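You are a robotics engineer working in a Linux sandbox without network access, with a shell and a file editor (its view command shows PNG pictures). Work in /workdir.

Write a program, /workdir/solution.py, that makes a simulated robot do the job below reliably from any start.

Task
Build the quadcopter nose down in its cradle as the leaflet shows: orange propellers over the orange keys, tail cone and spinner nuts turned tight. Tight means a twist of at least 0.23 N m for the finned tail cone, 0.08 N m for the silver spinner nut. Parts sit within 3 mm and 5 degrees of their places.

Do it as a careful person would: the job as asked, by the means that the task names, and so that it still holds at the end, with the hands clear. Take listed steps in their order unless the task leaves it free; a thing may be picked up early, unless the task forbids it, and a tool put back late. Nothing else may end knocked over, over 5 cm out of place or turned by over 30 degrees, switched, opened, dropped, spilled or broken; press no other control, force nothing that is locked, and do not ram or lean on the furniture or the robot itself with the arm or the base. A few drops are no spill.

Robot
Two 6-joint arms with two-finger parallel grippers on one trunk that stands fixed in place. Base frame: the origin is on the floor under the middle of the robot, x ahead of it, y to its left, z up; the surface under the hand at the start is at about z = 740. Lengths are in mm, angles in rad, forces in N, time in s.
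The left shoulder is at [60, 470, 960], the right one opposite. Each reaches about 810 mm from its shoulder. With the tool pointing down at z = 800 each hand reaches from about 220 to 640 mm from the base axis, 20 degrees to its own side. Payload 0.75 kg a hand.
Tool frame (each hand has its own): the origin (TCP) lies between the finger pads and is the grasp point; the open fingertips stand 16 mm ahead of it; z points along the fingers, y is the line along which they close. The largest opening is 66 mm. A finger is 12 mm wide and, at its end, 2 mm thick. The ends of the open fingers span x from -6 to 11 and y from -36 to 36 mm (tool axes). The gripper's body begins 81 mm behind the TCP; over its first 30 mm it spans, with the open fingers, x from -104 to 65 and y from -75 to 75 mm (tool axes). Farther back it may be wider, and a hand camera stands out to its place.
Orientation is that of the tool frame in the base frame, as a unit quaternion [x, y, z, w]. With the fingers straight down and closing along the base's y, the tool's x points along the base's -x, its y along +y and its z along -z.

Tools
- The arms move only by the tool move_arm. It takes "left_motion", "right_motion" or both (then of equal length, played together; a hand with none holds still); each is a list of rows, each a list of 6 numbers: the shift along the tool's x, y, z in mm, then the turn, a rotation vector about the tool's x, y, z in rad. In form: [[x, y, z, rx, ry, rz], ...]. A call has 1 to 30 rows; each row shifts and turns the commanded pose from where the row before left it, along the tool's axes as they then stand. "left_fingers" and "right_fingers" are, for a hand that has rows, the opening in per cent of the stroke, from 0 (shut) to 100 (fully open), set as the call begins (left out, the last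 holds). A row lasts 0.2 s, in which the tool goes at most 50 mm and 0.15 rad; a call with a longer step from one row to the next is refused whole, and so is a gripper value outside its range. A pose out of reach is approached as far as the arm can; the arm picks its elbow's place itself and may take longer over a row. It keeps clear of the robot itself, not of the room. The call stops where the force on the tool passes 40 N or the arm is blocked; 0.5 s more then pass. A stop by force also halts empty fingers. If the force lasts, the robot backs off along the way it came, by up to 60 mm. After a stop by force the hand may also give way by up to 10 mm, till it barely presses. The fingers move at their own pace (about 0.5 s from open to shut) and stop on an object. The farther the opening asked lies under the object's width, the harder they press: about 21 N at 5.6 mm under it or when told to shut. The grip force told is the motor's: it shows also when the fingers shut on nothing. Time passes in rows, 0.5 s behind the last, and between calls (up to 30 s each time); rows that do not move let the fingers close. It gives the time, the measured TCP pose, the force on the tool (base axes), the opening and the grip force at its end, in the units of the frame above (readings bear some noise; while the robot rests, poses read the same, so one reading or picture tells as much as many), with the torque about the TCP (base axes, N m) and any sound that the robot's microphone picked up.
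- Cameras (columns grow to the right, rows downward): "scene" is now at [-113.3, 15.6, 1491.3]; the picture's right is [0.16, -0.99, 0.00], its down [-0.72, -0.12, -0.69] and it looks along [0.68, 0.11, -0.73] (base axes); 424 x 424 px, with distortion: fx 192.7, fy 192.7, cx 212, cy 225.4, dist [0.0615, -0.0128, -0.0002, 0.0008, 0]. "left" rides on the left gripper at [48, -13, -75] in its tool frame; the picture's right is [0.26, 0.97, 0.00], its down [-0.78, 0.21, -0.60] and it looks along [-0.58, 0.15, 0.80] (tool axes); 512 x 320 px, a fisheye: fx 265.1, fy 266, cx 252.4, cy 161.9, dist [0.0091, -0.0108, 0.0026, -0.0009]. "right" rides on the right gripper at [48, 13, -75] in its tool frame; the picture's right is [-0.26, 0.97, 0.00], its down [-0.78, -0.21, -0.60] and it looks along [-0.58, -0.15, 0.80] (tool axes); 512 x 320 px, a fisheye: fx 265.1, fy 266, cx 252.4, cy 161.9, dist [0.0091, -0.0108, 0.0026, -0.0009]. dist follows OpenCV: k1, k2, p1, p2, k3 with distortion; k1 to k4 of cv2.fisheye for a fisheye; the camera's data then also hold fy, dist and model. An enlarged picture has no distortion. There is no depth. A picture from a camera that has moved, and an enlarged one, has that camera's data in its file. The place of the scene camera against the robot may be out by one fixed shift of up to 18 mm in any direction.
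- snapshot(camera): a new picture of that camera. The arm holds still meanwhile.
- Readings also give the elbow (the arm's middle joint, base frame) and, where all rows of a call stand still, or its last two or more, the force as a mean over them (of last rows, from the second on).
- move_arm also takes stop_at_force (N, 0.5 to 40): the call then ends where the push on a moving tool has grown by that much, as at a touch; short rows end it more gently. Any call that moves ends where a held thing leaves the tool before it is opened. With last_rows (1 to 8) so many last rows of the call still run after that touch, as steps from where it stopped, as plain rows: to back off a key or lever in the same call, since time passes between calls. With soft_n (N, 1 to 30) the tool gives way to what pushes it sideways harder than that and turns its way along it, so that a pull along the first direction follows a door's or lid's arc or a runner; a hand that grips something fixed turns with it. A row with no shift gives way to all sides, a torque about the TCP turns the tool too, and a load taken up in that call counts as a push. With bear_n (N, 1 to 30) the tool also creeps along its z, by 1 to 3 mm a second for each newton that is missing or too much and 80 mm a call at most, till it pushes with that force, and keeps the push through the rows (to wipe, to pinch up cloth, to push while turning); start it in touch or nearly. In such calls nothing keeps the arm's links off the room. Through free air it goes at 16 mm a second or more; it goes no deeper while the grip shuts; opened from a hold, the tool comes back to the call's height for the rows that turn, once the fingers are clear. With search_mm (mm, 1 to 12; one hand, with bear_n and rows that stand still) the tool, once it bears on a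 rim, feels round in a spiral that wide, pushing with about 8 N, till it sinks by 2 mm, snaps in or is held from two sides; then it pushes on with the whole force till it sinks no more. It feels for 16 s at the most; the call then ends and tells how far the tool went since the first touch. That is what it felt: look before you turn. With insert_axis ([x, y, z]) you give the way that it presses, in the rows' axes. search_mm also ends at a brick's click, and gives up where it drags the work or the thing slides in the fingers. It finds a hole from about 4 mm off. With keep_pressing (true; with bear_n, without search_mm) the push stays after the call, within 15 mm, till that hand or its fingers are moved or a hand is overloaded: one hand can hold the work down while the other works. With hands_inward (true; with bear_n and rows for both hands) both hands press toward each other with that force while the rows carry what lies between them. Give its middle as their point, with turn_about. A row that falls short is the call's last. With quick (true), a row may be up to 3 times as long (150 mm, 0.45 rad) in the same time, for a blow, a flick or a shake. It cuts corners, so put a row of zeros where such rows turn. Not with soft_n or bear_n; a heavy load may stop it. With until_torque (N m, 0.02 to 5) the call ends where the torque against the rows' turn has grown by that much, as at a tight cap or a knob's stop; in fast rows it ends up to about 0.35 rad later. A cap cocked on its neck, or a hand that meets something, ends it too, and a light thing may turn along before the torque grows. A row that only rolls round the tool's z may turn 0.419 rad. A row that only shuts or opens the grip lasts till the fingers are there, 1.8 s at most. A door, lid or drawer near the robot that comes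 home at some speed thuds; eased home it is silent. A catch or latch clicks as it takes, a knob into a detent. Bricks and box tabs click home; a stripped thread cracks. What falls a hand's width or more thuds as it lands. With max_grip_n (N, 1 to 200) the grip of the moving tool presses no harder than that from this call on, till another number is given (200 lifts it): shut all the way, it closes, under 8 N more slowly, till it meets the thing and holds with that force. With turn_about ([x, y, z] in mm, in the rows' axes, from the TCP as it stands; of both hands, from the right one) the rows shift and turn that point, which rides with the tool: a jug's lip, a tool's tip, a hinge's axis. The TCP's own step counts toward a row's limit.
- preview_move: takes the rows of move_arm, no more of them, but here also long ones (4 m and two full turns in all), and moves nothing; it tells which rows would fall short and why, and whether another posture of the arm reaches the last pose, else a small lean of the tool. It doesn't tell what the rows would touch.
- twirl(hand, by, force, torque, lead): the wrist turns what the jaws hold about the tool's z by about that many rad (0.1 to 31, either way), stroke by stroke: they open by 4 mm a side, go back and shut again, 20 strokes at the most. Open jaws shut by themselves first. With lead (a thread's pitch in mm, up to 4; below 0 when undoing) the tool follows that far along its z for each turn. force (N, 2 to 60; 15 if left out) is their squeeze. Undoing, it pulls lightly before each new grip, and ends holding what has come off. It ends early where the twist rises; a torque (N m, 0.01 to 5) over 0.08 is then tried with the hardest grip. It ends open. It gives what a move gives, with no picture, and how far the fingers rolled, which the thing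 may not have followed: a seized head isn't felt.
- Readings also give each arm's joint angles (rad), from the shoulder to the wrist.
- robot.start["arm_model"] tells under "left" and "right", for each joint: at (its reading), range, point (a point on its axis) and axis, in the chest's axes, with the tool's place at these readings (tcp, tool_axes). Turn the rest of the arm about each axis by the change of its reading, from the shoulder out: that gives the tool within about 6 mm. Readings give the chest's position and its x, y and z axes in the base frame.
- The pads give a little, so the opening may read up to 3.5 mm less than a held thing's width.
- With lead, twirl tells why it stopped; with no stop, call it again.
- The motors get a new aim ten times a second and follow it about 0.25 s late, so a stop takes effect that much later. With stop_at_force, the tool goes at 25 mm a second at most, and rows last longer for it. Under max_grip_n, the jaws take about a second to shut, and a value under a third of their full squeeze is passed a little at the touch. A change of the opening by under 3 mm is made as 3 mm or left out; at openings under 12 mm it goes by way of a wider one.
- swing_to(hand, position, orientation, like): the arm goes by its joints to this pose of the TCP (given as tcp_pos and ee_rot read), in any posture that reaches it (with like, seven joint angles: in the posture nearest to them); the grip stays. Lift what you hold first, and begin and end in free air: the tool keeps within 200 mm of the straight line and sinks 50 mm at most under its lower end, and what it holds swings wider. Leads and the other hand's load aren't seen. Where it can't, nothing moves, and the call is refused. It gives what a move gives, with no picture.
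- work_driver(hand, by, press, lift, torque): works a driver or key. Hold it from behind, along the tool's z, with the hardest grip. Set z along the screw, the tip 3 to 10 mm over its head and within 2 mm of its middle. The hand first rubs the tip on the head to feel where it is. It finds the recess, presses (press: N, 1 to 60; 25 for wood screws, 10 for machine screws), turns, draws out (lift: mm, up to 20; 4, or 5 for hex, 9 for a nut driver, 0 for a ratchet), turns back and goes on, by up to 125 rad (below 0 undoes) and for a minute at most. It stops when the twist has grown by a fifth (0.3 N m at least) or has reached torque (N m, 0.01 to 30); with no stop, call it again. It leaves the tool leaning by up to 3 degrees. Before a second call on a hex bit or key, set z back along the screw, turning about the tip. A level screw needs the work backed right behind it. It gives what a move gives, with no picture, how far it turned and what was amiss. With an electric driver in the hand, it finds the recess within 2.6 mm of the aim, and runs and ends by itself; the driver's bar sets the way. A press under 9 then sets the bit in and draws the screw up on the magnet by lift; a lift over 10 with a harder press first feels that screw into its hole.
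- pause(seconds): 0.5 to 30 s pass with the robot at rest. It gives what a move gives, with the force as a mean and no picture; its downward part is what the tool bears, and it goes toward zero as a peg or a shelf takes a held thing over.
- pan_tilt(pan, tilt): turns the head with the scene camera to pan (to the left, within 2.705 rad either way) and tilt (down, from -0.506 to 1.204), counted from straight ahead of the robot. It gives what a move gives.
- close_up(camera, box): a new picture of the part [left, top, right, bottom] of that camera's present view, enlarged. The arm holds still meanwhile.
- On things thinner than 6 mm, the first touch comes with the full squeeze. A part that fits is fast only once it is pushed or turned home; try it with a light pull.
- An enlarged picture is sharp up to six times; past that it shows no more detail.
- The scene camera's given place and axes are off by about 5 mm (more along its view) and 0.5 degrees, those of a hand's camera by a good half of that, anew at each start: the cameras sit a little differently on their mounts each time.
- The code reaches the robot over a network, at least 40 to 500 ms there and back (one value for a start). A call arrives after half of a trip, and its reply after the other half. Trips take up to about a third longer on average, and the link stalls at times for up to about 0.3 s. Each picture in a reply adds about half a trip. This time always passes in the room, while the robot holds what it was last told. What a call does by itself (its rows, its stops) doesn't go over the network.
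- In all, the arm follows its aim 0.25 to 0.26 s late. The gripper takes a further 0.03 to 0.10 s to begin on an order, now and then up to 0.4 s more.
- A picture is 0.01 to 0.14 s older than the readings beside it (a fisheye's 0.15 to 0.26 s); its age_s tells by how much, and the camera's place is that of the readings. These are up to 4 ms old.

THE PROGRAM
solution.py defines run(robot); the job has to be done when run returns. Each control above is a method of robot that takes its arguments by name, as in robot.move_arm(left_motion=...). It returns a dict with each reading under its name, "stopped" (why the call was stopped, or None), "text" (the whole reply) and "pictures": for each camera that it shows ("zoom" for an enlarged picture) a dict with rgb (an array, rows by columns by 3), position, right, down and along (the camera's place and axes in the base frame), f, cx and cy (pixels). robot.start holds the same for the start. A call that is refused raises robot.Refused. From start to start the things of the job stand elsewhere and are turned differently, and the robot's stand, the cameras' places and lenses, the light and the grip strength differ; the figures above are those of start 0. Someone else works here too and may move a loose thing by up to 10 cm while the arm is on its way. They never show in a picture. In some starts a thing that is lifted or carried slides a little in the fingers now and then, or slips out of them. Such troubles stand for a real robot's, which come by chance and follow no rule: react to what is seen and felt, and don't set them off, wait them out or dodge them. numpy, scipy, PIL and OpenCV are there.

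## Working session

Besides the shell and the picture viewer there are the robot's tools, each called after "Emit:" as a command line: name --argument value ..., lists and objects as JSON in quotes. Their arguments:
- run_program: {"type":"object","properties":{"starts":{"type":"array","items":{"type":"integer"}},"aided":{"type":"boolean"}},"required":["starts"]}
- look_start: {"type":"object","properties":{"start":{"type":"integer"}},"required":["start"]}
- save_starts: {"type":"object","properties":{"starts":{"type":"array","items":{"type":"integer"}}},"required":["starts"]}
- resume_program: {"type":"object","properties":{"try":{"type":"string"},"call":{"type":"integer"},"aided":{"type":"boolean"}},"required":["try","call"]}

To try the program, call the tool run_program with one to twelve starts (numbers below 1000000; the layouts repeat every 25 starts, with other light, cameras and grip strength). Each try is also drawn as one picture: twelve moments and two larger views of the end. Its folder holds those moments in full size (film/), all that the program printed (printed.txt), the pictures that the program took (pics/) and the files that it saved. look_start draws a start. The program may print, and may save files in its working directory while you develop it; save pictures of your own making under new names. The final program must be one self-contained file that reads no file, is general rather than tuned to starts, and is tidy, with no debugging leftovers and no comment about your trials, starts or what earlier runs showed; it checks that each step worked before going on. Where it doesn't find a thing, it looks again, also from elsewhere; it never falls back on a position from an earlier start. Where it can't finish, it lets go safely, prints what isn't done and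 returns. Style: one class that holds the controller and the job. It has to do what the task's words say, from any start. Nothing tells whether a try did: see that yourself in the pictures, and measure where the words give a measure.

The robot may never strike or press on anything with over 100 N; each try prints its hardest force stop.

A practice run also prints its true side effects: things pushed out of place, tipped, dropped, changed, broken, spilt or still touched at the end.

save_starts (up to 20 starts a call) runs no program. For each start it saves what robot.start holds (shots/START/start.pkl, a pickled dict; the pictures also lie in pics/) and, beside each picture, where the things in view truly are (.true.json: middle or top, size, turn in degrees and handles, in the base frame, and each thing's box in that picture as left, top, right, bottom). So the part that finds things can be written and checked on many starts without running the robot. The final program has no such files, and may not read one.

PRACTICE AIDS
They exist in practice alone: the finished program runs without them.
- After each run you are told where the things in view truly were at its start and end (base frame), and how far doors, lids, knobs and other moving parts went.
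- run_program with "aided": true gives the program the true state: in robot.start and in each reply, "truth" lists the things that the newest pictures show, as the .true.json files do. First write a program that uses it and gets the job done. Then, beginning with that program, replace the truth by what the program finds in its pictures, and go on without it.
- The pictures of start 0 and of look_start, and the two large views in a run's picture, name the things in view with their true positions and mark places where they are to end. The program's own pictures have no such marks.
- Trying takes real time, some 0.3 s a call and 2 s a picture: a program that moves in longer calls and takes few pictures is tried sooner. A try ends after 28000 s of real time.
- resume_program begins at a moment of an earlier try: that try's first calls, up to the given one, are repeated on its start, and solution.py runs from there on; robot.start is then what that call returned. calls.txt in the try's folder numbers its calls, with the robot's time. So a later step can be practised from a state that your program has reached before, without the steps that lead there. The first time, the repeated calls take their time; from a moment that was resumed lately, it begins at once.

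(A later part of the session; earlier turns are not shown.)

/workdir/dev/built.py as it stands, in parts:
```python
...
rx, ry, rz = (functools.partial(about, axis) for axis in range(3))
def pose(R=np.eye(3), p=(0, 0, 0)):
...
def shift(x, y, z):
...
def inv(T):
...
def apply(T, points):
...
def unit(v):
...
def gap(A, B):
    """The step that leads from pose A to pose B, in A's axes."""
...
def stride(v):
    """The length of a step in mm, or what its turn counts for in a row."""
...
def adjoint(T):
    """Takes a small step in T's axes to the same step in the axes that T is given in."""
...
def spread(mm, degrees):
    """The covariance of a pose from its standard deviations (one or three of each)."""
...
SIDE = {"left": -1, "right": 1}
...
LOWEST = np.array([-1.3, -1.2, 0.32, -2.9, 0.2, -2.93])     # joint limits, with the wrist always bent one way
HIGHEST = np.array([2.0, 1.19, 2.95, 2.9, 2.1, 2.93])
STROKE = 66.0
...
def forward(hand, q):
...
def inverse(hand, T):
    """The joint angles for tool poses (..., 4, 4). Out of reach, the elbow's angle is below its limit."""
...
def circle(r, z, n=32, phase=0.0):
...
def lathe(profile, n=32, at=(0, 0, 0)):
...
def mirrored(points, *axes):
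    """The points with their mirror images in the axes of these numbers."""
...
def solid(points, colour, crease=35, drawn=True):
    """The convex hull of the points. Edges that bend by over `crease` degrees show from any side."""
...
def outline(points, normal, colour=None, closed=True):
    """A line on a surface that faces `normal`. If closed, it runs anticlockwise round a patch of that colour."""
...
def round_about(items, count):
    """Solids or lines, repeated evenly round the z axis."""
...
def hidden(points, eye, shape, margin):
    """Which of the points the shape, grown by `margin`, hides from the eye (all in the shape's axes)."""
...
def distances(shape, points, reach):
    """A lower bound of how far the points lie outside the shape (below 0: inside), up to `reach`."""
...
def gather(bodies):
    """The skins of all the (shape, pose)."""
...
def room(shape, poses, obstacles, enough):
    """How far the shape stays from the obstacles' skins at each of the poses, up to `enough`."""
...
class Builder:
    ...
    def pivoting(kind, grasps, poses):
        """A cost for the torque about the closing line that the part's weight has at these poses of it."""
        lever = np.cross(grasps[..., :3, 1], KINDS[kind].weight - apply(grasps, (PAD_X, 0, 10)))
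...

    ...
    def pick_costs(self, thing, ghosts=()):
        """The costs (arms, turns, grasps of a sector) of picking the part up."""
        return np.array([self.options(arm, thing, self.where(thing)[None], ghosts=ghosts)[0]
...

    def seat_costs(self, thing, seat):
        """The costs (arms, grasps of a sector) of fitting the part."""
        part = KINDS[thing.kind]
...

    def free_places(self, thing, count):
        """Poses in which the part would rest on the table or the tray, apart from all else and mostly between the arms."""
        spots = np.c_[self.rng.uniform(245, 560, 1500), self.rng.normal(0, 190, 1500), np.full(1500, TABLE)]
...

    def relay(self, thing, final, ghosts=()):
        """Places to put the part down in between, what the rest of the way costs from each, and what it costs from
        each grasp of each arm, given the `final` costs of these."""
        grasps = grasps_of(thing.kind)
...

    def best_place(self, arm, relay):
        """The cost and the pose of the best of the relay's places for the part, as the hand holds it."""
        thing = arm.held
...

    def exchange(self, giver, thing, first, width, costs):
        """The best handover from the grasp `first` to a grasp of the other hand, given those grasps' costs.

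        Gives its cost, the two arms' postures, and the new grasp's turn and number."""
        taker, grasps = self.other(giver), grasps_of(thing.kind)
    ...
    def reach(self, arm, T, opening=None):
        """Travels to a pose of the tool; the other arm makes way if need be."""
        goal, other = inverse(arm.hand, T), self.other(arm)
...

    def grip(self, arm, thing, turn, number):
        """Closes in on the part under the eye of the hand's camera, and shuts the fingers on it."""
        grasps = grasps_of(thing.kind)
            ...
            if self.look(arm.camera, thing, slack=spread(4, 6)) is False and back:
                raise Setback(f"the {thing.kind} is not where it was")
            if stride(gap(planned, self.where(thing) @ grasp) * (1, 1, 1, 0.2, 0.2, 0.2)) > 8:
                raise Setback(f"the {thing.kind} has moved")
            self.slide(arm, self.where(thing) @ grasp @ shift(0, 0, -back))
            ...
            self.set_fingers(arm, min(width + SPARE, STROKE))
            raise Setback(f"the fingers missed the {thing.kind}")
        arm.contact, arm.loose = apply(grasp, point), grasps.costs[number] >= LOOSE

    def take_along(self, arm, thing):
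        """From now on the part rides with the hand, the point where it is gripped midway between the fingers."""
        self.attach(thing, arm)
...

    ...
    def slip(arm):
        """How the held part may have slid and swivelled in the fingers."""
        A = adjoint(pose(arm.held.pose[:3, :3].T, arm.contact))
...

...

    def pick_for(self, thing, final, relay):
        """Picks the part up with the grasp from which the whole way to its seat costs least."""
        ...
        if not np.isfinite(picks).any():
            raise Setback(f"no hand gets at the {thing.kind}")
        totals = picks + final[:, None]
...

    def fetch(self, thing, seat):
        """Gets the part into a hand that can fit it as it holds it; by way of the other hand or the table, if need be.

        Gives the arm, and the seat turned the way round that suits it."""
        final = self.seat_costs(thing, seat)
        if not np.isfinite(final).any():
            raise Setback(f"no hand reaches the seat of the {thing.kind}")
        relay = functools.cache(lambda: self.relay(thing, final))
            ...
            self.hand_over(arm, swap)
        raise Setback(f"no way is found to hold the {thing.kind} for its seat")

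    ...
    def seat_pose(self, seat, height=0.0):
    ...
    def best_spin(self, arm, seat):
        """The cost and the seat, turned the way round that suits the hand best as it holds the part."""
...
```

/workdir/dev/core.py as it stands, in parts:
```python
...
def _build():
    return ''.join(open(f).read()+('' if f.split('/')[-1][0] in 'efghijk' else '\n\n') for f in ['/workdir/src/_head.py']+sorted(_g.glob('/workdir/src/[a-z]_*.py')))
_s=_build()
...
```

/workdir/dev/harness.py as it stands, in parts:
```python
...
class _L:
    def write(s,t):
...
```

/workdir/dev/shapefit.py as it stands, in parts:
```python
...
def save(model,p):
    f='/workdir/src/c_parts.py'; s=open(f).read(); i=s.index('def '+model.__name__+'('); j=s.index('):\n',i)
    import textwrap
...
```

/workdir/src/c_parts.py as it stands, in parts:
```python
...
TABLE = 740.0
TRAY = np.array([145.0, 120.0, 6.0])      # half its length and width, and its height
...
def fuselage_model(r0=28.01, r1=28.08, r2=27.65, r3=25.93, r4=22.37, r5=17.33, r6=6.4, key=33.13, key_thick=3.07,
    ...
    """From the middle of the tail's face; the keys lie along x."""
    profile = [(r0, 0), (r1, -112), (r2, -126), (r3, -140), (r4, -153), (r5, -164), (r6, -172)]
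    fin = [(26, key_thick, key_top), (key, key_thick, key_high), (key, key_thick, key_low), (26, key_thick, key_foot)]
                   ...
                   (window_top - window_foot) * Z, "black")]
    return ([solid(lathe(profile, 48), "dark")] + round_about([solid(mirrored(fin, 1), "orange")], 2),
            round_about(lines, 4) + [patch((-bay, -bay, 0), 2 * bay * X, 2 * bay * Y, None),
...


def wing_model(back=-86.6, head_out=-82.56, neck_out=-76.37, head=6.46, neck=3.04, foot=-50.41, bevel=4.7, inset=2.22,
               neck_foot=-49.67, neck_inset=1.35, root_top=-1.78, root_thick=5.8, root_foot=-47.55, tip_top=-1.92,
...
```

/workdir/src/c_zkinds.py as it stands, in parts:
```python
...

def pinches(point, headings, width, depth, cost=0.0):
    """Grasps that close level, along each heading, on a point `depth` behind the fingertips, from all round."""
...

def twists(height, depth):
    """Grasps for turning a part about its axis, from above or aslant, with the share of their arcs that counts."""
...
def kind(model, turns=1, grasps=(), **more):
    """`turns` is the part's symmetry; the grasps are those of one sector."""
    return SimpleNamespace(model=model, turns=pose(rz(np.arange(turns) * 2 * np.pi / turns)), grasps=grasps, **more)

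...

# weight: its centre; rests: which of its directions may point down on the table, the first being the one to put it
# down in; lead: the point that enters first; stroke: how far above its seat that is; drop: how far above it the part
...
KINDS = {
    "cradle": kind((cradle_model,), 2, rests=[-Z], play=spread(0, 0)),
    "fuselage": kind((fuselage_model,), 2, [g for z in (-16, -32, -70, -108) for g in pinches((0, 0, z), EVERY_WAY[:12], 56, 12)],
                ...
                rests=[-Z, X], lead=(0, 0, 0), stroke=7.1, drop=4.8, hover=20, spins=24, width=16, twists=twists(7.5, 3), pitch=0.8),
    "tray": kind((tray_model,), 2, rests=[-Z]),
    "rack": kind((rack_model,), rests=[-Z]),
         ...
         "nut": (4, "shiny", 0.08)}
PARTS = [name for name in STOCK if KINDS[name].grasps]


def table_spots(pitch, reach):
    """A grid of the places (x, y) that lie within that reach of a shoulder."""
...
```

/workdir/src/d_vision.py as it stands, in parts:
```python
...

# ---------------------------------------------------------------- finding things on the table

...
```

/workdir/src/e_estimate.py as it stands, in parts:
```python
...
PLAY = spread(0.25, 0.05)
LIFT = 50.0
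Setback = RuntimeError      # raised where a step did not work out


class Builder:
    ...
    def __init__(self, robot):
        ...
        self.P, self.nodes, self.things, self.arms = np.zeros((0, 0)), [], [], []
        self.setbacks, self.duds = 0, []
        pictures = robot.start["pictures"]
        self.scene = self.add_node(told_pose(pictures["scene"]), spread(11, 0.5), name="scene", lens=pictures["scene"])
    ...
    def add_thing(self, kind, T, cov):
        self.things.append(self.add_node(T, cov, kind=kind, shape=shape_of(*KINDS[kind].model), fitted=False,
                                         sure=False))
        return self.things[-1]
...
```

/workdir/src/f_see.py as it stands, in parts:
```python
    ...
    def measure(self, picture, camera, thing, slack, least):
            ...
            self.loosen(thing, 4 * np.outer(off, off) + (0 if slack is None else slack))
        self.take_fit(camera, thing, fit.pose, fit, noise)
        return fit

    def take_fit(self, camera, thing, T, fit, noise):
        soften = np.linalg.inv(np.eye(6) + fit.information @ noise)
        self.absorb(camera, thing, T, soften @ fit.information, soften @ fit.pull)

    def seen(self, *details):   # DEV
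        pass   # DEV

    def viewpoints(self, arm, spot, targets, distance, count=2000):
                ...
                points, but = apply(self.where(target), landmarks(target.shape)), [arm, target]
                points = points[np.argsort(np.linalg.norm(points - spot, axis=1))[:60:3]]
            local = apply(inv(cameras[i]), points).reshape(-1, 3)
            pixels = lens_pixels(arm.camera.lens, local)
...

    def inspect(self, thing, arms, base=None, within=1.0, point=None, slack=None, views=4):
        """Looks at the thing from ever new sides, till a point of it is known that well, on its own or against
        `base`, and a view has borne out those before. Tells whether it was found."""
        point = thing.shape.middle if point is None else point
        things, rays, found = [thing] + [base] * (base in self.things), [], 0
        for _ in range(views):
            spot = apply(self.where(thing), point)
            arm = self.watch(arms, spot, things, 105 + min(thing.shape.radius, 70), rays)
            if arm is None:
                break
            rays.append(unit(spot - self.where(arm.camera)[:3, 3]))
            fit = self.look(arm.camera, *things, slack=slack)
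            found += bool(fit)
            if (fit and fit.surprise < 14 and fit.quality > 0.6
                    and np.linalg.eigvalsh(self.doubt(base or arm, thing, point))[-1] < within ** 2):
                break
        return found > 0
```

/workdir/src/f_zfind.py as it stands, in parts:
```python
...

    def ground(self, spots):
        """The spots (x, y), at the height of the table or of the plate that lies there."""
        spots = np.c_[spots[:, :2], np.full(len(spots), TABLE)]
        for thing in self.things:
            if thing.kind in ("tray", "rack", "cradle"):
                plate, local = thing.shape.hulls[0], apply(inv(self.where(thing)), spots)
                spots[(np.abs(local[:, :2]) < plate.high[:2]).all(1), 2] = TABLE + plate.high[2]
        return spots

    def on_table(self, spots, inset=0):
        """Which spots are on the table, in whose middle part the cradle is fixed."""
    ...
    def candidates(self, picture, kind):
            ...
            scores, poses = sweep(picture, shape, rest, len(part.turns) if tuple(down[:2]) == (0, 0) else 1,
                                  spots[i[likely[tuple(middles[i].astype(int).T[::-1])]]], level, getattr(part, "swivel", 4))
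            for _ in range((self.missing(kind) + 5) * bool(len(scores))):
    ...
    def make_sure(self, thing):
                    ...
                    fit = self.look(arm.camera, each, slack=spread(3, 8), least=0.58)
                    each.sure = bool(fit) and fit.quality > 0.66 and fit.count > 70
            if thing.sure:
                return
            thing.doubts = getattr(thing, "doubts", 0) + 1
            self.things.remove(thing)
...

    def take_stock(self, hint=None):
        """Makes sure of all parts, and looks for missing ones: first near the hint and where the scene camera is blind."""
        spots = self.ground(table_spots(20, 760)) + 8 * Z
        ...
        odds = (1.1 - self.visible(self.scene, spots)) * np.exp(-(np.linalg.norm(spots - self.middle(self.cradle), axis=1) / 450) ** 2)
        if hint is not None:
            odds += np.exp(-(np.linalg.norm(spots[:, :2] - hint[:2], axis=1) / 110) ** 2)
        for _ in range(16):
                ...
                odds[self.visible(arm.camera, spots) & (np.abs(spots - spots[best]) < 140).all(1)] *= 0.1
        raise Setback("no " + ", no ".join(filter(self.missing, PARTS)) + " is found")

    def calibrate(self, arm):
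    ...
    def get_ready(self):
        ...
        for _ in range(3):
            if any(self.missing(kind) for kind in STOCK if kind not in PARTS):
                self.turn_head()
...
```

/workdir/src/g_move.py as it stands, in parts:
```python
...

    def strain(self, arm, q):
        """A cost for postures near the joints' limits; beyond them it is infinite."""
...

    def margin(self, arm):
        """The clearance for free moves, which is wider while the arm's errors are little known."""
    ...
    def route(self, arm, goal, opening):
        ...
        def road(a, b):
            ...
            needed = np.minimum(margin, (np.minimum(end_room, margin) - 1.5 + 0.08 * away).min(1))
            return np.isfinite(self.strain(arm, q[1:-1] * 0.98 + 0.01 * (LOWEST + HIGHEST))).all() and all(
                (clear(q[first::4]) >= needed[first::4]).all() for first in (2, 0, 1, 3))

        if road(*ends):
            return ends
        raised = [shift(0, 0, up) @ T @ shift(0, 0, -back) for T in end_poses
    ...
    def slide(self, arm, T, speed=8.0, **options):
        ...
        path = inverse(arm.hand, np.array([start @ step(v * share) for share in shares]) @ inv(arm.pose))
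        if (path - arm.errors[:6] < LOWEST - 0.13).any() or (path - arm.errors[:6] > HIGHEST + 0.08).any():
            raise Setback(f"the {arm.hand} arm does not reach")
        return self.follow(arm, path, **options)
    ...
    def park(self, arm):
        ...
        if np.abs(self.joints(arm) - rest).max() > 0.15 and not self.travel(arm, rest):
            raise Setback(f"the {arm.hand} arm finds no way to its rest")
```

```bash
cd /workdir; cp -r src /tmp/src_ctx6; python - <<'E'
import re
def sub(path, a, b, count=1):
    s=open(path).read(); assert a in s,(path,a); open(path,'w').write(s.replace(a,b) if count==0 else s.replace(a,b,count))
def between(path,a,b,new):
    s=open(path).read(); i=s.index(a); j=s.index(b,i) if b else len(s); open(path,'w').write(s[:i]+new+s[j:])

# fuselage with a collar round the bay's mouth
sub('src/c_parts.py','profile = [(r0, 0), (r1, -112)','profile = [(r0, -9), (r1, -112)')
between('src/c_parts.py','    return ([solid(lathe(profile, 48), "dark")] + round_about([solid(mirrored(fin, 1)','def wing_model',
'''    collar = np.vstack([circle(r0, 0, 48, -np.pi / 4)[:13], [(bay, -bay, 0), (bay, bay, 0)]])
    return ([solid(lathe(profile, 48), "dark")] + round_about([solid(np.vstack([collar, collar - 9 * Z]), "dark")], 4)
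            + round_about([solid(mirrored(fin, 1), "orange")], 2),
            round_about(lines, 4) + [outline(circle(lens, -172, 16)[::-1], -Z)])


''')
between('src/c_zkinds.py','def pinches','def twists','''def pinches(point, headings, width, depth, cost=0.0, tilts=48, frame=np.eye(3)):
    """Grasps that close level, along each heading, on a point `depth` behind the fingertips, from all round."""
    turns = frame @ rz(np.asarray(headings, float) - np.pi / 2)[:, None] @ ry(np.arange(tilts) * 2 * np.pi / tilts)
    return [(T, width, cost, depth) for T in (pose(turns, point) @ shift(-PAD_X, 0, depth - FINGERTIP)).reshape(-1, 4, 4)]


def pokes(point):
    """Poses in which the lowest edge of the shut fingertips touches the point from above."""
    tilts = np.radians([-60, -45, -30, -15, 15, 30, 45, 60])
    edges = pose(p=np.outer(4.9 * np.sign(tilts), X) + (PAD_X, 0, FINGERTIP))
    return (pose(rz(EVERY_WAY)[:, None] @ ry(np.pi - tilts), point) @ inv(edges)).reshape(-1, 4, 4)


''')
between('src/c_zkinds.py','# weight: its centre','    "tray": kind(','''ACROSS = (np.pi / 2, -np.pi / 2)

# weight: its centre; rests: which of its directions may point down on the table, and stable: how many of these do
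# for putting it down; lead: the point that enters first; stroke: how far above its seat that is; drop: how far above
# it the part may be let go; hover: the height above the mouth from which it comes; spins: how many ways round it fits;
# top: where to push it home; pitch: of its thread
KINDS = {
    "cradle": kind((cradle_model,), 2, rests=[-Z], play=spread(0, 0)),
    "fuselage": kind((fuselage_model,), 2,
                     [g for z in (-16, -32, -70, -108) for g in pinches((0, 0, z), EVERY_WAY[:12], 56, 12, tilts=24)],
                     weight=(0, 0, -80), rests=[Z, Y, (0.7, 0.7, 0), (-0.7, 0.7, 0)], stable=1, lead=(0, 0, -101), stroke=28,
                     drop=2, hover=85, spins=2, top=(15, 15, 0), play=play((0, 0, -85), (0.2, 0.2, 0.4), 0.7)),
    "wing": kind((wing_model,), 1,
                 [g for x in (-66, -58, -48, -38, -28) for g in pinches((x, 0, -18), ACROSS, 9, 3)]
                 + pinches((0, 0, 7), EVERY_WAY, 28.8, 6, 1.4, 24) + pinches((0, 0, -8), EVERY_WAY, 27.6, 6, LOOSE, 24)
                 + [g for x, z, width in ((-34, -17.3, 32), (-55, -21, 39.5))
                    for g in pinches((x, 0, z), ACROSS, width, 3, LOOSE, frame=ry(-0.167) @ rx(np.pi / 2))],
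                 weight=(-20, 0, -5), rests=[(-0.092, 0.996, 0), (-0.092, -0.996, 0), (0.15, 0, -0.989)], stable=2,
                 lead=(-84.5, 0, -50.2), stroke=50.2, drop=32, hover=15, spins=1, top=(-81, 0, 0),
                 play=play((-84, 0, -25), 0.4, (0.6, 0.6, 2))),
    "pack": kind((pack_model,), 4,
                 [g for z in (12, 31, 49, 56) for g in pinches((0, 0, z), [0], 30.4, 5) + pinches((0, 0, z), [np.pi / 4], 39.7, 4, LOOSE)],
                 weight=(0, 0, 30), rests=[-Z, X, Z], stable=3, lead=(0, 0, 0), stroke=70, drop=35, hover=20, spins=4, top=(0, 0, 61.3)),
    "controller": kind((controller_model,), 4,
                       pinches((0, 0, 20), [0], 27.6, 4) + pinches((0, 0, 9.5), EVERY_WAY[:6], 46, 3, LOOSE),
                       weight=(0, 0, 10), rests=[-Z, Z], stable=1, lead=(0, 0, 0), stroke=8.3, drop=0, hover=20, spins=4, top=(0, 0, 25.6)),
    "cone": kind((cone_model,), 4,
                 pinches((0, 0, 14), EVERY_WAY[:6], 55.5, 7) + pinches((0, 0, 22), EVERY_WAY[:6], 53, 6, 0.8)
                 + pinches((35, 0, 59), ACROSS, 3, 3, LOOSE),
                 weight=(0, 0, 25), rests=[-Z, (1, 1, -0.12)], stable=1, lead=(0, 0, 0), stroke=17.5, drop=3, hover=20, spins=24,
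                 top=(0, 0, 15), pitch=2.0),
    **{colour + " propeller": kind((propeller_model, colour, hand), 2,
                                   pinches((0, 0, 3.4), [np.pi / 2], 13.7, 3) + pinches((0, 0, 6), [np.pi / 2], 13.7, 3, 1.2),
                                   weight=(0, 0, 3), rests=[-Z, Z], stable=1, lead=(0, 0, 0), stroke=14.3, drop=5, hover=20,
                                   spins=24, top=(0, 0, 6))
       for colour, hand in (("orange", 1), ("white", -1))},
    "nut": kind((nut_model,), 24, pinches((0, 0, 6), [0], 16, 3) + pinches((0, 0, 8), [0], 16, 3, 0.5),
                weight=(0, 0, 7), rests=[-Z, X], stable=1, lead=(0, 0, 0), stroke=7.1, drop=4.8, hover=20, spins=24, top=(0, 0, 5),
                twists=twists(7.5, 3), pitch=0.8),
''')
sub('src/c_zkinds.py','''PARTS = [name for name in STOCK if KINDS[name].grasps]
''','''PARTS = [name for name in STOCK if KINDS[name].grasps]
STEPS = {"fuselage": 2, "wing": 3, "pack": 4, "controller": 5, "cone": 6, "orange propeller": 7, "white propeller": 7,
         "nut": 8}      # as on the leaflet
''')
sub('src/c_zkinds.py','''    return SimpleNamespace(model=model, turns=pose(rz(np.arange(turns) * 2 * np.pi / turns)), grasps=grasps, **more)''',
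'''    return SimpleNamespace(**{"model": model, "turns": pose(rz(np.arange(turns) * 2 * np.pi / turns)), "grasps": grasps,
                              "swivel": np.pi, "pitch": 0, "play": 0, **more})''')
sub('src/c_zkinds.py','''rests=[-Z], play=spread(0, 0)),''','''rests=[-Z]),''')

# vision: the pack's label
sub('src/d_vision.py','''# ---------------------------------------------------------------- finding things on the table''','''def label_test(picture, T, others):
    """Whether the pack at T in the camera's axes has its white label where it should; None if no end of it shows."""
    eye, top = inv(T)[:3, 3], KINDS["pack"].top[2]
    z = top * (eye[2] > top / 2)
    shades = []
    for points in (np.vstack([circle(r, z, 12) for r in (3, 6, 9)]), mirrored([(13, 0, z), (0, 13, z)], 0, 1)):
        points = apply(T, points)
        for shape, U, margin in others:
            points = points[~hidden(apply(inv(U), points), inv(U)[:3, 3], shape, margin)]
        pixels = project(picture, points).round().astype(int)
        shades.append(picture.rgb[tuple(pixels[((pixels >= 0) & (pixels < picture.size)).all(1)].T[::-1])] + 2.0)
    middle, rim = shades
    if len(middle) < 15 or len(rim) < 4 or (eye[2] - z) * (1 if z else -1) < 0.25 * np.linalg.norm(eye - z * Z):
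        return None
    white = (middle.min(1) > 0.7 * middle.max(1)) & (middle.min(1) > 1.25 * np.median(rim.min(1)))
    return (white.mean() > 0.7) == (z > 0)


# ---------------------------------------------------------------- finding things on the table''')

sub('src/e_estimate.py','''        self.setbacks, self.duds = 0, []
''','''        self.seats, self.setbacks, self.duds, self.hint = [], 0, [], None
        self.table = self.add_node(np.eye(4), spread(0, 0))
''')
sub('src/e_estimate.py','''sure=False))''','''sure=False, upright=kind != "pack"))''')

sub('src/f_see.py','''        self.take_fit(camera, thing, fit.pose, fit, noise)
        return fit
''','''        self.take_fit(camera, thing, fit.pose, fit, noise)
        if thing.kind == "pack" and not thing.fitted and (right := label_test(picture, fit.pose, screens)) is not None:
            self.say('label', right)  # DEV
            thing.upright = right
            if not right:
                self.reset(thing, thing.parent, thing.pose @ pose(rx(np.pi), KINDS["pack"].top), spread(1.5, 2))
                fit.surprise = np.inf
        return fit
''')
sub('src/f_see.py','''                points = points[np.argsort(np.linalg.norm(points - spot, axis=1))[:60:3]]
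''','''                for thing in self.things:
                    if thing is not target and thing.fitted:
                        points = points[distances(thing.shape, apply(inv(self.where(thing)), points), 1) > -0.3]
                points = points[np.argsort(np.linalg.norm(points - spot, axis=1))[:60:3]]
''')
between('src/f_see.py','    def inspect(',None,'''    def inspect(self, thing, arms, base=None, within=1.0, point=None, slack=None, views=4):
        """Looks at the thing from ever new sides, till a point of it is known that well, on its own or against
        `base`, and a view has borne out those before. Tells whether it was found; None if it never was in view."""
        point = thing.shape.middle if point is None else point
        things, rays, fits = [thing] + [base] * (base in self.things), [], []
        while len(rays) < views and fits.count(False) < 2:
            spot = apply(self.where(thing), point)
            arm = self.watch(arms, spot, things, 105 + min(thing.shape.radius, 70), rays)
            if arm is None:
                break
            rays.append(unit(spot - self.where(arm.camera)[:3, 3]))
            fits.append(fit := self.look(arm.camera, *things, slack=slack))
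            if (fit and fit.surprise < 14 and fit.quality > 0.6 and thing.upright
                    and np.linalg.eigvalsh(self.doubt(base or arm, thing, point))[-1] < within ** 2):
                break
        return any(fits) if any(fits) or False in fits else None

''')

sub('src/f_zfind.py','''    def ground(self, spots):''','''    def ground(self, spots, inset=0):''')
sub('src/f_zfind.py','''< plate.high[:2]).all(1), 2]''','''< plate.high[:2] - inset).all(1), 2]''')
sub('src/f_zfind.py','''    def on_table(self''','''    def weigh_down(self, thing):
        """Takes in that a part which lies about on the ground touches it."""
        T = self.where(thing)
        corners = apply(T, thing.shape.corners)
        heights = corners[:, 2] - self.ground(corners, 4)[:, 2]
        if heights.min() < 3:
            J = np.r_[T[2, :3], np.cross(thing.shape.corners[heights.argmin()], T[2, :3])] / 0.6
            self.absorb(self.table, thing, T, np.outer(J, J), -J * heights.min() / 0.6)

    def on_table(self''')
sub('src/f_zfind.py','''getattr(part, "swivel", 4)''','part.swivel')
sub('src/f_zfind.py','''                    each.sure = bool(fit) and fit.quality > 0.66 and fit.count > 70
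''','''                    each.sure = bool(fit) and fit.quality > 0.66 and fit.count > 70
                    if each.sure:
                        self.weigh_down(each)
''')
sub('src/f_zfind.py','''    def take_stock(self, hint=None):
        """Makes sure of all parts, and looks for missing ones: first near the hint and where the scene camera is blind."""''','''    def take_stock(self):
        """Makes sure of all parts, and looks for missing ones: first where one was lost and where the scene camera is blind."""''')
sub('src/f_zfind.py','''        if hint is not None:
            odds += np.exp(-(np.linalg.norm(spots[:, :2] - hint[:2], axis=1) / 110) ** 2)''','''        if self.hint is not None:
            odds += np.exp(-(np.linalg.norm(spots[:, :2] - self.hint[:2], axis=1) / 110) ** 2)''')
sub('src/f_zfind.py','''        raise Setback("no " + ", no ".join(filter(self.missing, PARTS)) + " is found")
''','''        self.duds = []
''')
sub('src/f_zfind.py','''if any(self.missing(kind) for kind in STOCK if kind not in PARTS):''','''if any(map(self.missing, ("cradle", "leaflet", "rack", "tray"))):''')

between('src/g_move.py','    def strain(','    def margin(','''    def strain(self, arm, q, give=0.0):
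        """A cost for postures near the joints' limits; beyond them by more than `give` it is infinite."""
        read = q - arm.errors[:6]
        spare = np.minimum(read - LOWEST, HIGHEST - read)
        cost = np.clip(1 - spare / 0.3, 0, 1) ** 2 @ (1, 1, 2.5, 1, 1, 1) + np.abs(q) @ (0, 0, 0, 0.15, 0, 0.08)
        return np.where(spare.min(-1) > -give, cost, np.inf)

    def obstacles(self, arm=None, but=(), ghosts=()):
        """The skins of the things, but for some, and of the ghosts; for an arm also the other arm's, and not its load's."""
        bodies = [(thing.shape, self.where(thing)) for thing in self.things if thing not in [*but, arm and arm.held]]
        return gather([*bodies, *ghosts, (shape_of(stand_model), np.eye(4)), *(self.bodies(self.other(arm)) if arm else ())])

''')
sub('src/g_move.py','''np.isfinite(self.strain(arm, q[1:-1] * 0.98 + 0.01 * (LOWEST + HIGHEST))).all() and all(
                (clear(q[first::4]) >= needed[first::4]).all() for first in (2, 0, 1, 3))''','''all((clear(q[first::4]) >= needed[first::4]).all() for first in (2, 0, 1, 3))''')
sub('src/g_move.py','''        if road(*ends):
''','''        if np.isinf(self.strain(arm, goal, GIVE)):
            return None
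        if road(*ends):
''')
sub('src/g_move.py','''        if (path - arm.errors[:6] < LOWEST - 0.13).any() or (path - arm.errors[:6] > HIGHEST + 0.08).any():
''','''        if np.linalg.norm(v[3:]) > 0.45 or np.isinf(self.strain(arm, path, GIVE + 0.03)).any():
''')
sub('src/e_estimate.py','LIFT = 50.0\n','LIFT = 50.0\nGIVE = 0.08      # by how much a joint may pass the limits that plans keep to\n')
sub('dev/core.py',"'efghijk'","'efghijkl'")
E
cat > src/h_plan.py <<'E'
    # ---- planning grasps

    @staticmethod
    def pivoting(kind, grasps, poses):
        """A cost for the torque about the closing line that the part's weight has at these poses of it."""
        lever = np.cross(grasps[..., :3, 1], KINDS[kind].weight - apply(grasps, (PAD_X, 0, 10)))
        return np.abs((lever * poses[..., 2, :3]).sum(-1)) / 25

    def hold_costs(self, arm, tools, widths, rise, obstacles, lax=False):
        """What it costs to close or open the fingers at these poses, to back off from them and to rise by `rise`."""
        stations = inverse(arm.hand, np.array([tools, tools @ shift(0, 0, -20), tools @ shift(0, 0, -45),
                                               shift(0, 0, rise) @ tools]))
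        strains, widths = self.strain(arm, stations, lax * GIVE), np.broadcast_to(widths, len(tools))
        cost = 0.6 * strains[0] + 0.4 * strains.max(0) + 0.6 * (1 + tools[:, 2, 2])
        cost[np.abs(stations - stations[0]).max((0, 2)) > 1.2] = np.inf
        for width, (q, needed) in itertools.product(np.unique(widths), zip(stations, (0.5, 3, 6, 4))):
            i = np.flatnonzero(np.isfinite(cost) & (widths == width))
            if len(i):
                spare = self.clearance(arm, q[i], obstacles, 7, min(width + SPARE, STROKE))
                cost[i] += np.where(spare > (needed / 2 - 1 if lax else needed), 1.5 * (1 - spare / 7) ** 2, np.inf)
        return cost

    def options(self, thing, poses, obstacles, rise=LIFT, lax=False):
        """The costs (arms, poses, turns, grasps of a sector) of holding the part at each of the poses."""
        grasps, poses = grasps_of(thing.kind), poses[:, None, None]
        tools = poses @ grasps.poses
        widths = np.broadcast_to(grasps.widths, tools.shape[:3]).ravel()
        costs = [self.hold_costs(arm, tools.reshape(-1, 4, 4), widths, rise, obstacles, lax) for arm in self.arms]
        return np.reshape(costs, (2, *tools.shape[:3])) + self.pivoting(thing.kind, grasps.poses, poses)

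    def pick_costs(self, thing, obstacles=None, lax=False):
        """The costs (arms, turns, grasps of a sector) of picking the part up."""
        obstacles = self.obstacles(but=[thing]) if obstacles is None else obstacles
        return self.options(thing, self.where(thing)[None], obstacles, lax=lax)[:, 0] + grasps_of(thing.kind).costs

    def seat_costs(self, thing, seat):
        """The costs (arms, grasps of a sector) of fitting the part."""
        part, costs = KINDS[thing.kind], grasps_of(thing.kind).costs
        poses = self.seat_pose(seat, part.drop) @ pose(rz(np.arange(part.spins // len(part.turns)) * 2 * np.pi / part.spins))
        holds = self.options(thing, poses, self.obstacles(but=[thing]), part.stroke - part.drop + part.hover)
        return np.where(costs < LOOSE, holds.min((1, 2)) + costs, np.inf)

    def free_places(self, thing, count, obstacles):
        """Poses in which the part would rest on the table or the tray, apart from all else and mostly between the arms."""
        spots = self.ground(np.c_[self.rng.uniform(245, 600, 2000), self.rng.normal(0, 220, 2000)])
        part, reach = KINDS[thing.kind], thing.shape.radius
        around = np.vstack([obstacles[:, 0], self.obstacles(but=[thing])[:, 0]])
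        around = around[around[:, 2] > TABLE + TRAY[2] + 3]
        level = np.all([self.ground(spots + aside)[:, 2] == spots[:, 2] for aside in circle(reach + 6, 0, 8)], axis=0)
        apart = cdist(spots[:, :2], around[:, :2]).min(1)
        spots = spots[level & (apart > reach + 22) & self.on_table(spots, reach + 30)][:count]
        rests = np.array([resting(thing.kind, down) for down in part.rests[:part.stable]])
        return pose(rz(self.rng.uniform(0, 2 * np.pi, len(spots))), spots) @ self.rng.choice(rests, len(spots))

    def relay(self, thing, final, obstacles):
        """Places to put the part down in between, what the rest of the way costs from each, and what it costs from
        each grasp of each arm, given the `final` costs of these."""
        grasps = grasps_of(thing.kind)
        places = self.free_places(thing, np.clip(25000 // grasps.poses[..., 0, 0].size, 25, 150), obstacles)
        holds = self.options(thing, places, obstacles).min(2)
        costs = np.minimum(final[::-1].min(1, keepdims=True) + 7, 25)
        for _ in range(2):
            onward = (holds + (np.minimum(final, costs) + grasps.costs)[:, None]).min((0, 2), initial=np.inf) + 2
            costs = (holds + onward[:, None]).min(1, initial=np.inf)
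        return SimpleNamespace(places=places, onward=onward, costs=costs)

    def best_place(self, arm, relay):
        """The cost and the pose of the best of the relay's places for the part, as the hand holds it."""
        thing, turns = arm.held, KINDS[arm.held.kind].turns
        poses = (relay.places[:, None] @ turns).reshape(-1, 4, 4)
        costs = (self.hold_costs(arm, poses @ inv(thing.pose), round(arm.grip_width), LIFT, self.obstacles(but=[thing]), True)
                 + np.repeat(relay.onward, len(turns)))
        return (costs.min(), poses[costs.argmin()]) if len(poses) else (np.inf, None)

    def exchange(self, giver, thing, first, width, costs):
        """The best handover from the grasp `first` to a grasp of the other hand, given those grasps' costs.

        Gives its cost, the giver's posture, and the new grasp's turn and number."""
        taker, grasps, best = self.other(giver), grasps_of(thing.kind), SimpleNamespace(cost=np.inf)
        turns, numbers = np.indices(grasps.poses.shape[:2]).reshape(2, -1)
        cost = (costs[numbers] + grasps.costs[numbers] + 1.5 * (1 + grasps.poses[turns, numbers, :3, 2] @ first[:3, 2])
                + self.rng.uniform(0, 0.4 * self.setbacks, len(numbers)))
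        i = np.argsort(cost + self.rng.uniform(0, 0.7, len(cost)))[:min(np.isfinite(cost).sum(), 300)]
        hand = gather([(shape, first @ shift(0, 0, -back)) for back in (0, 25)
                       for shape in (fingers_shape(round(width)), fingers_shape(round(min(width + SPARE, STROKE))),
                                     shape_of(palm_model, SIDE[giver.hand]))])
        for back, w in itertools.product((0, 25), np.unique(grasps.widths)):
            j = i[(grasps.widths[numbers[i]] == w) & np.isfinite(cost[i])]
            poses = grasps.poses[turns[j], numbers[j]] @ shift(0, 0, -back)
            spare = np.min([room(fingers_shape(round(opening)), poses, hand, 12) for opening in (w, min(w + SPARE, STROKE))]
                           + [room(shape_of(palm_model, SIDE[taker.hand]), poses, hand, 22) - 10], axis=0)
            cost[j] += np.where(spare > 4.5, (1 - spare / 12) ** 2, np.inf)
        i = i[np.argsort(cost[i])[:min(np.isfinite(cost[i]).sum(), 30)]]
        if not len(i):
            return best
        around, spots = self.obstacles(but=[thing]), self.rng.uniform((280, -170, 900), (480, 170, 1130), (5000, 3))
        spots = spots[cdist(spots, around[around[:, 0, 2] > 800, 0]).min(1) > 90 + thing.shape.radius][:2500]
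        places = pose(Rotation.random(len(spots), self.rng).as_matrix(), spots) @ pose(p=-thing.shape.middle)

        def costs_at(arm, grasp):
            q = inverse(arm.hand, np.array([places @ grasp, places @ grasp @ shift(0, 0, -45)]))
            return q[0], np.where(np.abs(q[0] - q[1]).max(-1) < 0.7,
                                  self.strain(arm, q).max(0) + self.pivoting(thing.kind, grasp, places), np.inf)

        q1, cost1 = costs_at(giver, first)
        places, q1, cost1 = (a[np.isfinite(cost1)] for a in (places, q1, cost1 + 0.002 * (spots[:, 2] - 1000)))
        q2, cost2 = map(np.array, zip(*(costs_at(taker, grasps.poses[turns[k], numbers[k]]) for k in i)))
        total = cost[i, None] + cost1 + cost2
        k, p = np.unravel_index(np.argsort(total, axis=None)[:min(np.isfinite(total).sum(), 100)], total.shape)
        clear = np.minimum(self.clearance(giver, q1[p], around, 30, STROKE), self.clearance(taker, q2[k, p], around, 30, STROKE))
        for k, p in zip(k[clear >= 30][:15], p[clear >= 30]):
            if (self.clearance(taker, q2[k, p][None], gather(self.bodies(giver, q1[p])[2:]), 20, STROKE) >= 20
                    and self.clearance(giver, q1[p][None], gather(self.bodies(taker, q2[k, p])[2:]), 20, STROKE) >= 20):
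                return SimpleNamespace(cost=total[k, p], posture=q1[p], turn=turns[i[k]], number=numbers[i[k]])
        return best

E
cat > src/i_handle.py <<'E'
    # ---- handling

    def reach(self, arm, T, opening=None):
        """Travels to a pose of the tool; the other arm makes way if need be."""
        goal, other = inverse(arm.hand, T), self.other(arm)
        body = gather(self.bodies(other))
        if other.held is None and self.clearance(arm, goal[None], body, 30, STROKE, self.load(arm), floor=0) < 30:
            self.park(other)
        if not self.travel(arm, goal, opening):
            if other.held is None:
                self.park(other)
            if not self.travel(arm, goal, opening):
                raise Setback(f"the {arm.hand} arm finds no way")

    def grip(self, arm, thing, turn, number):
        """Closes in on the part under the eye of the hand's camera, and shuts the fingers on it."""
        grasps = grasps_of(thing.kind)
        grasp, width = grasps.poses[turn, number], grasps.widths[number]
        point = np.array([PAD_X, 0, FINGERTIP - grasps.depths[number]])
        planned = self.where(thing) @ grasp
        self.reach(arm, planned @ shift(0, 0, -45), min(width + SPARE, STROKE))
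        for back in (16, 0):
            if self.look(arm.camera, thing, slack=spread(4, 6)) is False and back:
                thing.sure = False
                raise Setback(f"the {thing.kind} is not where it was")
            if len(KINDS[thing.kind].turns) > 12:      # a round part shows no heading
                thing.pose = thing.pose @ pose(rz(gap(self.where(thing), planned @ inv(grasp))[5]))
            if stride(gap(planned, self.where(thing) @ grasp) * (1, 1, 1, 0.2, 0.2, 0.2)) > 8:
                raise Setback(f"the {thing.kind} has moved")
            self.slide(arm, self.where(thing) @ grasp @ shift(0, 0, -back))
        self.settle(arm, self.where(thing) @ grasp, point, 1.0, tries=3)
        self.set_fingers(arm, 0)
        self.say('grip', thing.kind, 'width', width, arm.opening, gap(self.where(thing) @ grasp, self.where(arm)) * (1, 1, 1, 57, 57, 57))  # DEV
        if not -5.5 < arm.opening - width < 4:
            self.set_fingers(arm, min(max(width, arm.opening) + SPARE, STROKE))
            thing.sure = False
            raise Setback(f"the fingers missed the {thing.kind}")
        arm.contact, arm.loose = point, grasps.costs[number] >= LOOSE

    def take_along(self, arm, thing):
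        """From now on the part rides with the hand, the point where it is gripped midway between the fingers."""
        self.attach(thing, arm)
        arm.held, arm.grip_width, contact = thing, arm.opening, apply(inv(thing.pose), arm.contact)
        A = adjoint(pose(thing.pose[:3, :3].T, contact))
        self.loosen(thing, A @ spread((0.7, 2, 0.7), (2, 3, 2)) @ A.T)

    @staticmethod
    def slip(arm):
        """How the held part may have slid and swivelled in the fingers."""
        A = adjoint(inv(arm.held.pose) @ pose(p=arm.contact))
        return A @ spread((3, 1.5, 3), (7, 10, 7) if arm.loose else (3, 10, 3)) @ A.T

    def check_hold(self, arm):
        """Makes sure that the part is still between the fingers, and sees how."""
        if arm.opening < arm.grip_width - 3:
            raise Setback(f"the {arm.held.kind} has slipped out")
        return self.look(arm.camera, arm.held, slack=self.slip(arm))

    def let_go(self, arm):
        self.attach(arm.held, None)
        self.loosen(arm.held, spread(1, 2))
        arm.held = None
        self.set_fingers(arm, min(arm.grip_width + SPARE, STROKE))

    def back_off(self, arm, by=45):
        self.slide(arm, self.where(arm) @ shift(0, 0, -by), 12)

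    def lift(self, arm):
        """Takes the hand straight up; from under something, it first goes aside."""
        start, obstacles, best = self.where(arm), self.obstacles(arm), -np.inf
        for aside in np.vstack([0 * Z, *(circle(far, 0, 16) for far in (25, 55, 90))]):
            way = np.vstack([np.linspace(5 * Z, 5 * Z + aside, 10), np.linspace(aside + 10 * Z, aside + LIFT * Z, 8)])
            q = inverse(arm.hand, pose(p=way) @ start)
            if np.isfinite(self.strain(arm, q, GIVE)).all():
                spare = self.clearance(arm, q, obstacles, 4, arm.opening, self.load(arm))
                straight = not aside.any() and spare.min() > min(spare[0], 2) - 1
                worth = np.inf if straight else spare.min() + spare.mean() - 0.004 * np.linalg.norm(aside)
                if worth > best:
                    best, corners = worth, way[[0, 9, -1] if aside.any() else [-1]]
                if straight:
                    break
        for corner in corners if best > -np.inf else ():
            self.slide(arm, pose(p=corner) @ start, 10 if best == np.inf else 5)

    def lower(self, arm, point, level, patience=6.5):
        """Lowers a point that rides with the tool to a level, unless it lags behind the aim by `patience`."""
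        height, lag = apply(self.where(arm), point)[2] - level, 0
        while height > 1 and lag < patience:
            by = np.clip(height, 2, 3)
            self.nudge(arm, -by * Z, 1 + int(by / 2.5))
            before, height = height, apply(self.where(arm), point)[2] - level
            lag = max(0, 0.9 * lag + by - (before - height))
        self.say(f'   lower left {height:.1f} lag {lag:.1f}')  # DEV

    def pick(self, thing, side, turn, number):
        arm = self.arms[side]
        self.grip(arm, thing, turn, number)
        self.take_along(arm, thing)
        self.lift(arm)
        self.check_hold(arm)

    def put_down(self, arm, place):
        thing = arm.held
        self.reach(arm, shift(0, 0, LIFT) @ place @ inv(thing.pose))
        self.check_hold(arm)
        self.slide(arm, shift(0, 0, 6) @ place @ inv(thing.pose), 6)
        lowest = apply(self.where(thing), thing.shape.corners)[:, 2].argmin()
        self.lower(arm, apply(thing.pose, thing.shape.corners[lowest]), apply(place, thing.shape.corners)[:, 2].min() - 0.7, 4)
        self.let_go(arm)
        self.back_off(arm)
        thing.sure = bool(self.look(arm.camera, thing, slack=spread(4, 6), least=0.6))

    def hand_over(self, giver, plan):
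        taker, thing = self.other(giver), giver.held
        self.reach(giver, forward(giver.hand, plan.posture))
        self.check_hold(giver)
        if self.inspect(thing, [taker], taker, 1.0, slack=self.slip(giver)) is False:
            raise Setback(f"the {thing.kind} is not seen in the hand")
        self.grip(taker, thing, plan.turn, plan.number)
        self.take_along(taker, thing)
        giver.held = None
        self.set_fingers(giver, min(giver.grip_width + SPARE, STROKE))
        self.back_off(giver)
        self.look(giver.camera, thing, slack=self.slip(taker))
        self.check_hold(taker)

    def holder(self, thing):
        return next((arm for arm in self.arms if arm.held is thing), None)

    def pick_for(self, thing, final, relay):
        """Picks the part up with the grasp from which the whole way costs least, given each grasp's `final` cost."""
        grasps = grasps_of(thing.kind)
        rough = self.pick_costs(thing, lax=True) + np.minimum(final, final.min() + 5)[:, None]
        arm = self.arms[rough.min((1, 2)).argmin()] if np.isfinite(rough).any() else self.nearest_arm(self.middle(thing))
        if self.inspect(thing, [arm], within=1.0, slack=spread(4, 6)) is False:
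            thing.sure = False
            raise Setback(f"the {thing.kind} is not where it was")
        self.weigh_down(thing)
        picks = self.pick_costs(thing)
        if picks.min() > 5:
            picks = self.pick_costs(thing, lax=True)
        if np.isinf(picks.min()):
            raise Setback(f"no hand gets at the {thing.kind}")
        picks += self.rng.uniform(0, 0.2 + 0.5 * self.setbacks, picks.shape)
        totals = picks + final[:, None]
        for side, arm in enumerate(self.arms):
            order = np.argsort(picks[side].min(0))
            for number in order[:9:2] if totals.min() > picks[side].min() + final[1 - side].min() + 3 else ():
                turn = picks[side, :, number].argmin()
                if np.isfinite(picks[side, turn, number]):
                    swap = self.exchange(arm, thing, grasps.poses[turn, number], grasps.widths[number], final[1 - side])
                    totals[side, turn, number] = min(totals[side, turn, number], picks[side, turn, number] + swap.cost + 2)
        if totals.min() > picks.min() + final.min() + 8:
            totals = np.minimum(totals, picks + np.minimum(relay().costs, 50)[:, None])
        self.say('pick_for', thing.kind, picks.min((1, 2)), final.min(1), totals.min((1, 2)))  # DEV
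        self.pick(thing, *np.unravel_index(totals.argmin(), totals.shape))

    def swap_hands(self, arm, costs):
        """Plans the best handover, given the costs of each arm's grasps; if none leads on, any that changes the grasp."""
        thing, onward = arm.held, costs[self.arms.index(self.other(arm))]
        swap = self.exchange(arm, thing, inv(thing.pose), arm.grip_width, onward)
        if np.isinf(swap.cost):
            swap = self.exchange(arm, thing, inv(thing.pose), arm.grip_width, self.rng.uniform(15, 17, len(onward)))
        return swap

    def fetch(self, thing, seat):
        """Gets the part into a hand that can fit it as it holds it; by way of the other hand or the table, if need be.

        Gives the arm, and turns the seat the way round that suits it."""
        final = self.seat_costs(thing, seat)
        if np.isinf(final.min()):
            raise Setback(f"no hand reaches the seat of the {thing.kind}")
        relay = functools.cache(lambda: self.relay(thing, final, self.obstacles(but=[thing])))
        for tried in range(8):
            if self.holder(thing) is None:
                self.pick_for(thing, final, relay)
            arm = self.holder(thing)
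            cost, spin = self.best_spin(arm, seat)
            self.say('fetch', arm.hand, cost, arm.loose)  # DEV
            if cost < final.min() + 5 + 2 * tried and not arm.loose:
                seat.pose = seat.pose @ spin
                return arm
            swap = self.swap_hands(arm, final)
            cost, place = self.best_place(arm, relay()) if swap.cost > final.min() + 8 else (np.inf, None)
            self.say('  swap', swap.cost, 'relay', cost)  # DEV
            if cost < swap.cost:
                self.put_down(arm, place)
            elif np.isfinite(swap.cost):
                self.hand_over(arm, swap)
        raise Setback(f"no way is found to hold the {thing.kind} for its seat")

    def move_aside(self, thing, obstacles):
        """Puts the part where it will be well to hand among those obstacles."""
        self.say('move_aside', thing.kind, self.middle(thing))  # DEV
        relay = self.relay(thing, np.tile(np.where(grasps_of(thing.kind).costs < LOOSE, 0, 4), (2, 1)), obstacles)
        if self.holder(thing) is None:
            self.pick_for(thing, np.minimum(relay.costs, 50), lambda: relay)
        for _ in range(4):
            arm = self.holder(thing)
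            cost, place = self.best_place(arm, relay)
            if np.isfinite(cost):
                return self.put_down(arm, place)
            if np.isfinite((swap := self.swap_hands(arm, relay.costs)).cost):
                self.hand_over(arm, swap)
        raise Setback(f"no place is found for the {thing.kind}")

E
```

```text
(no output)
```

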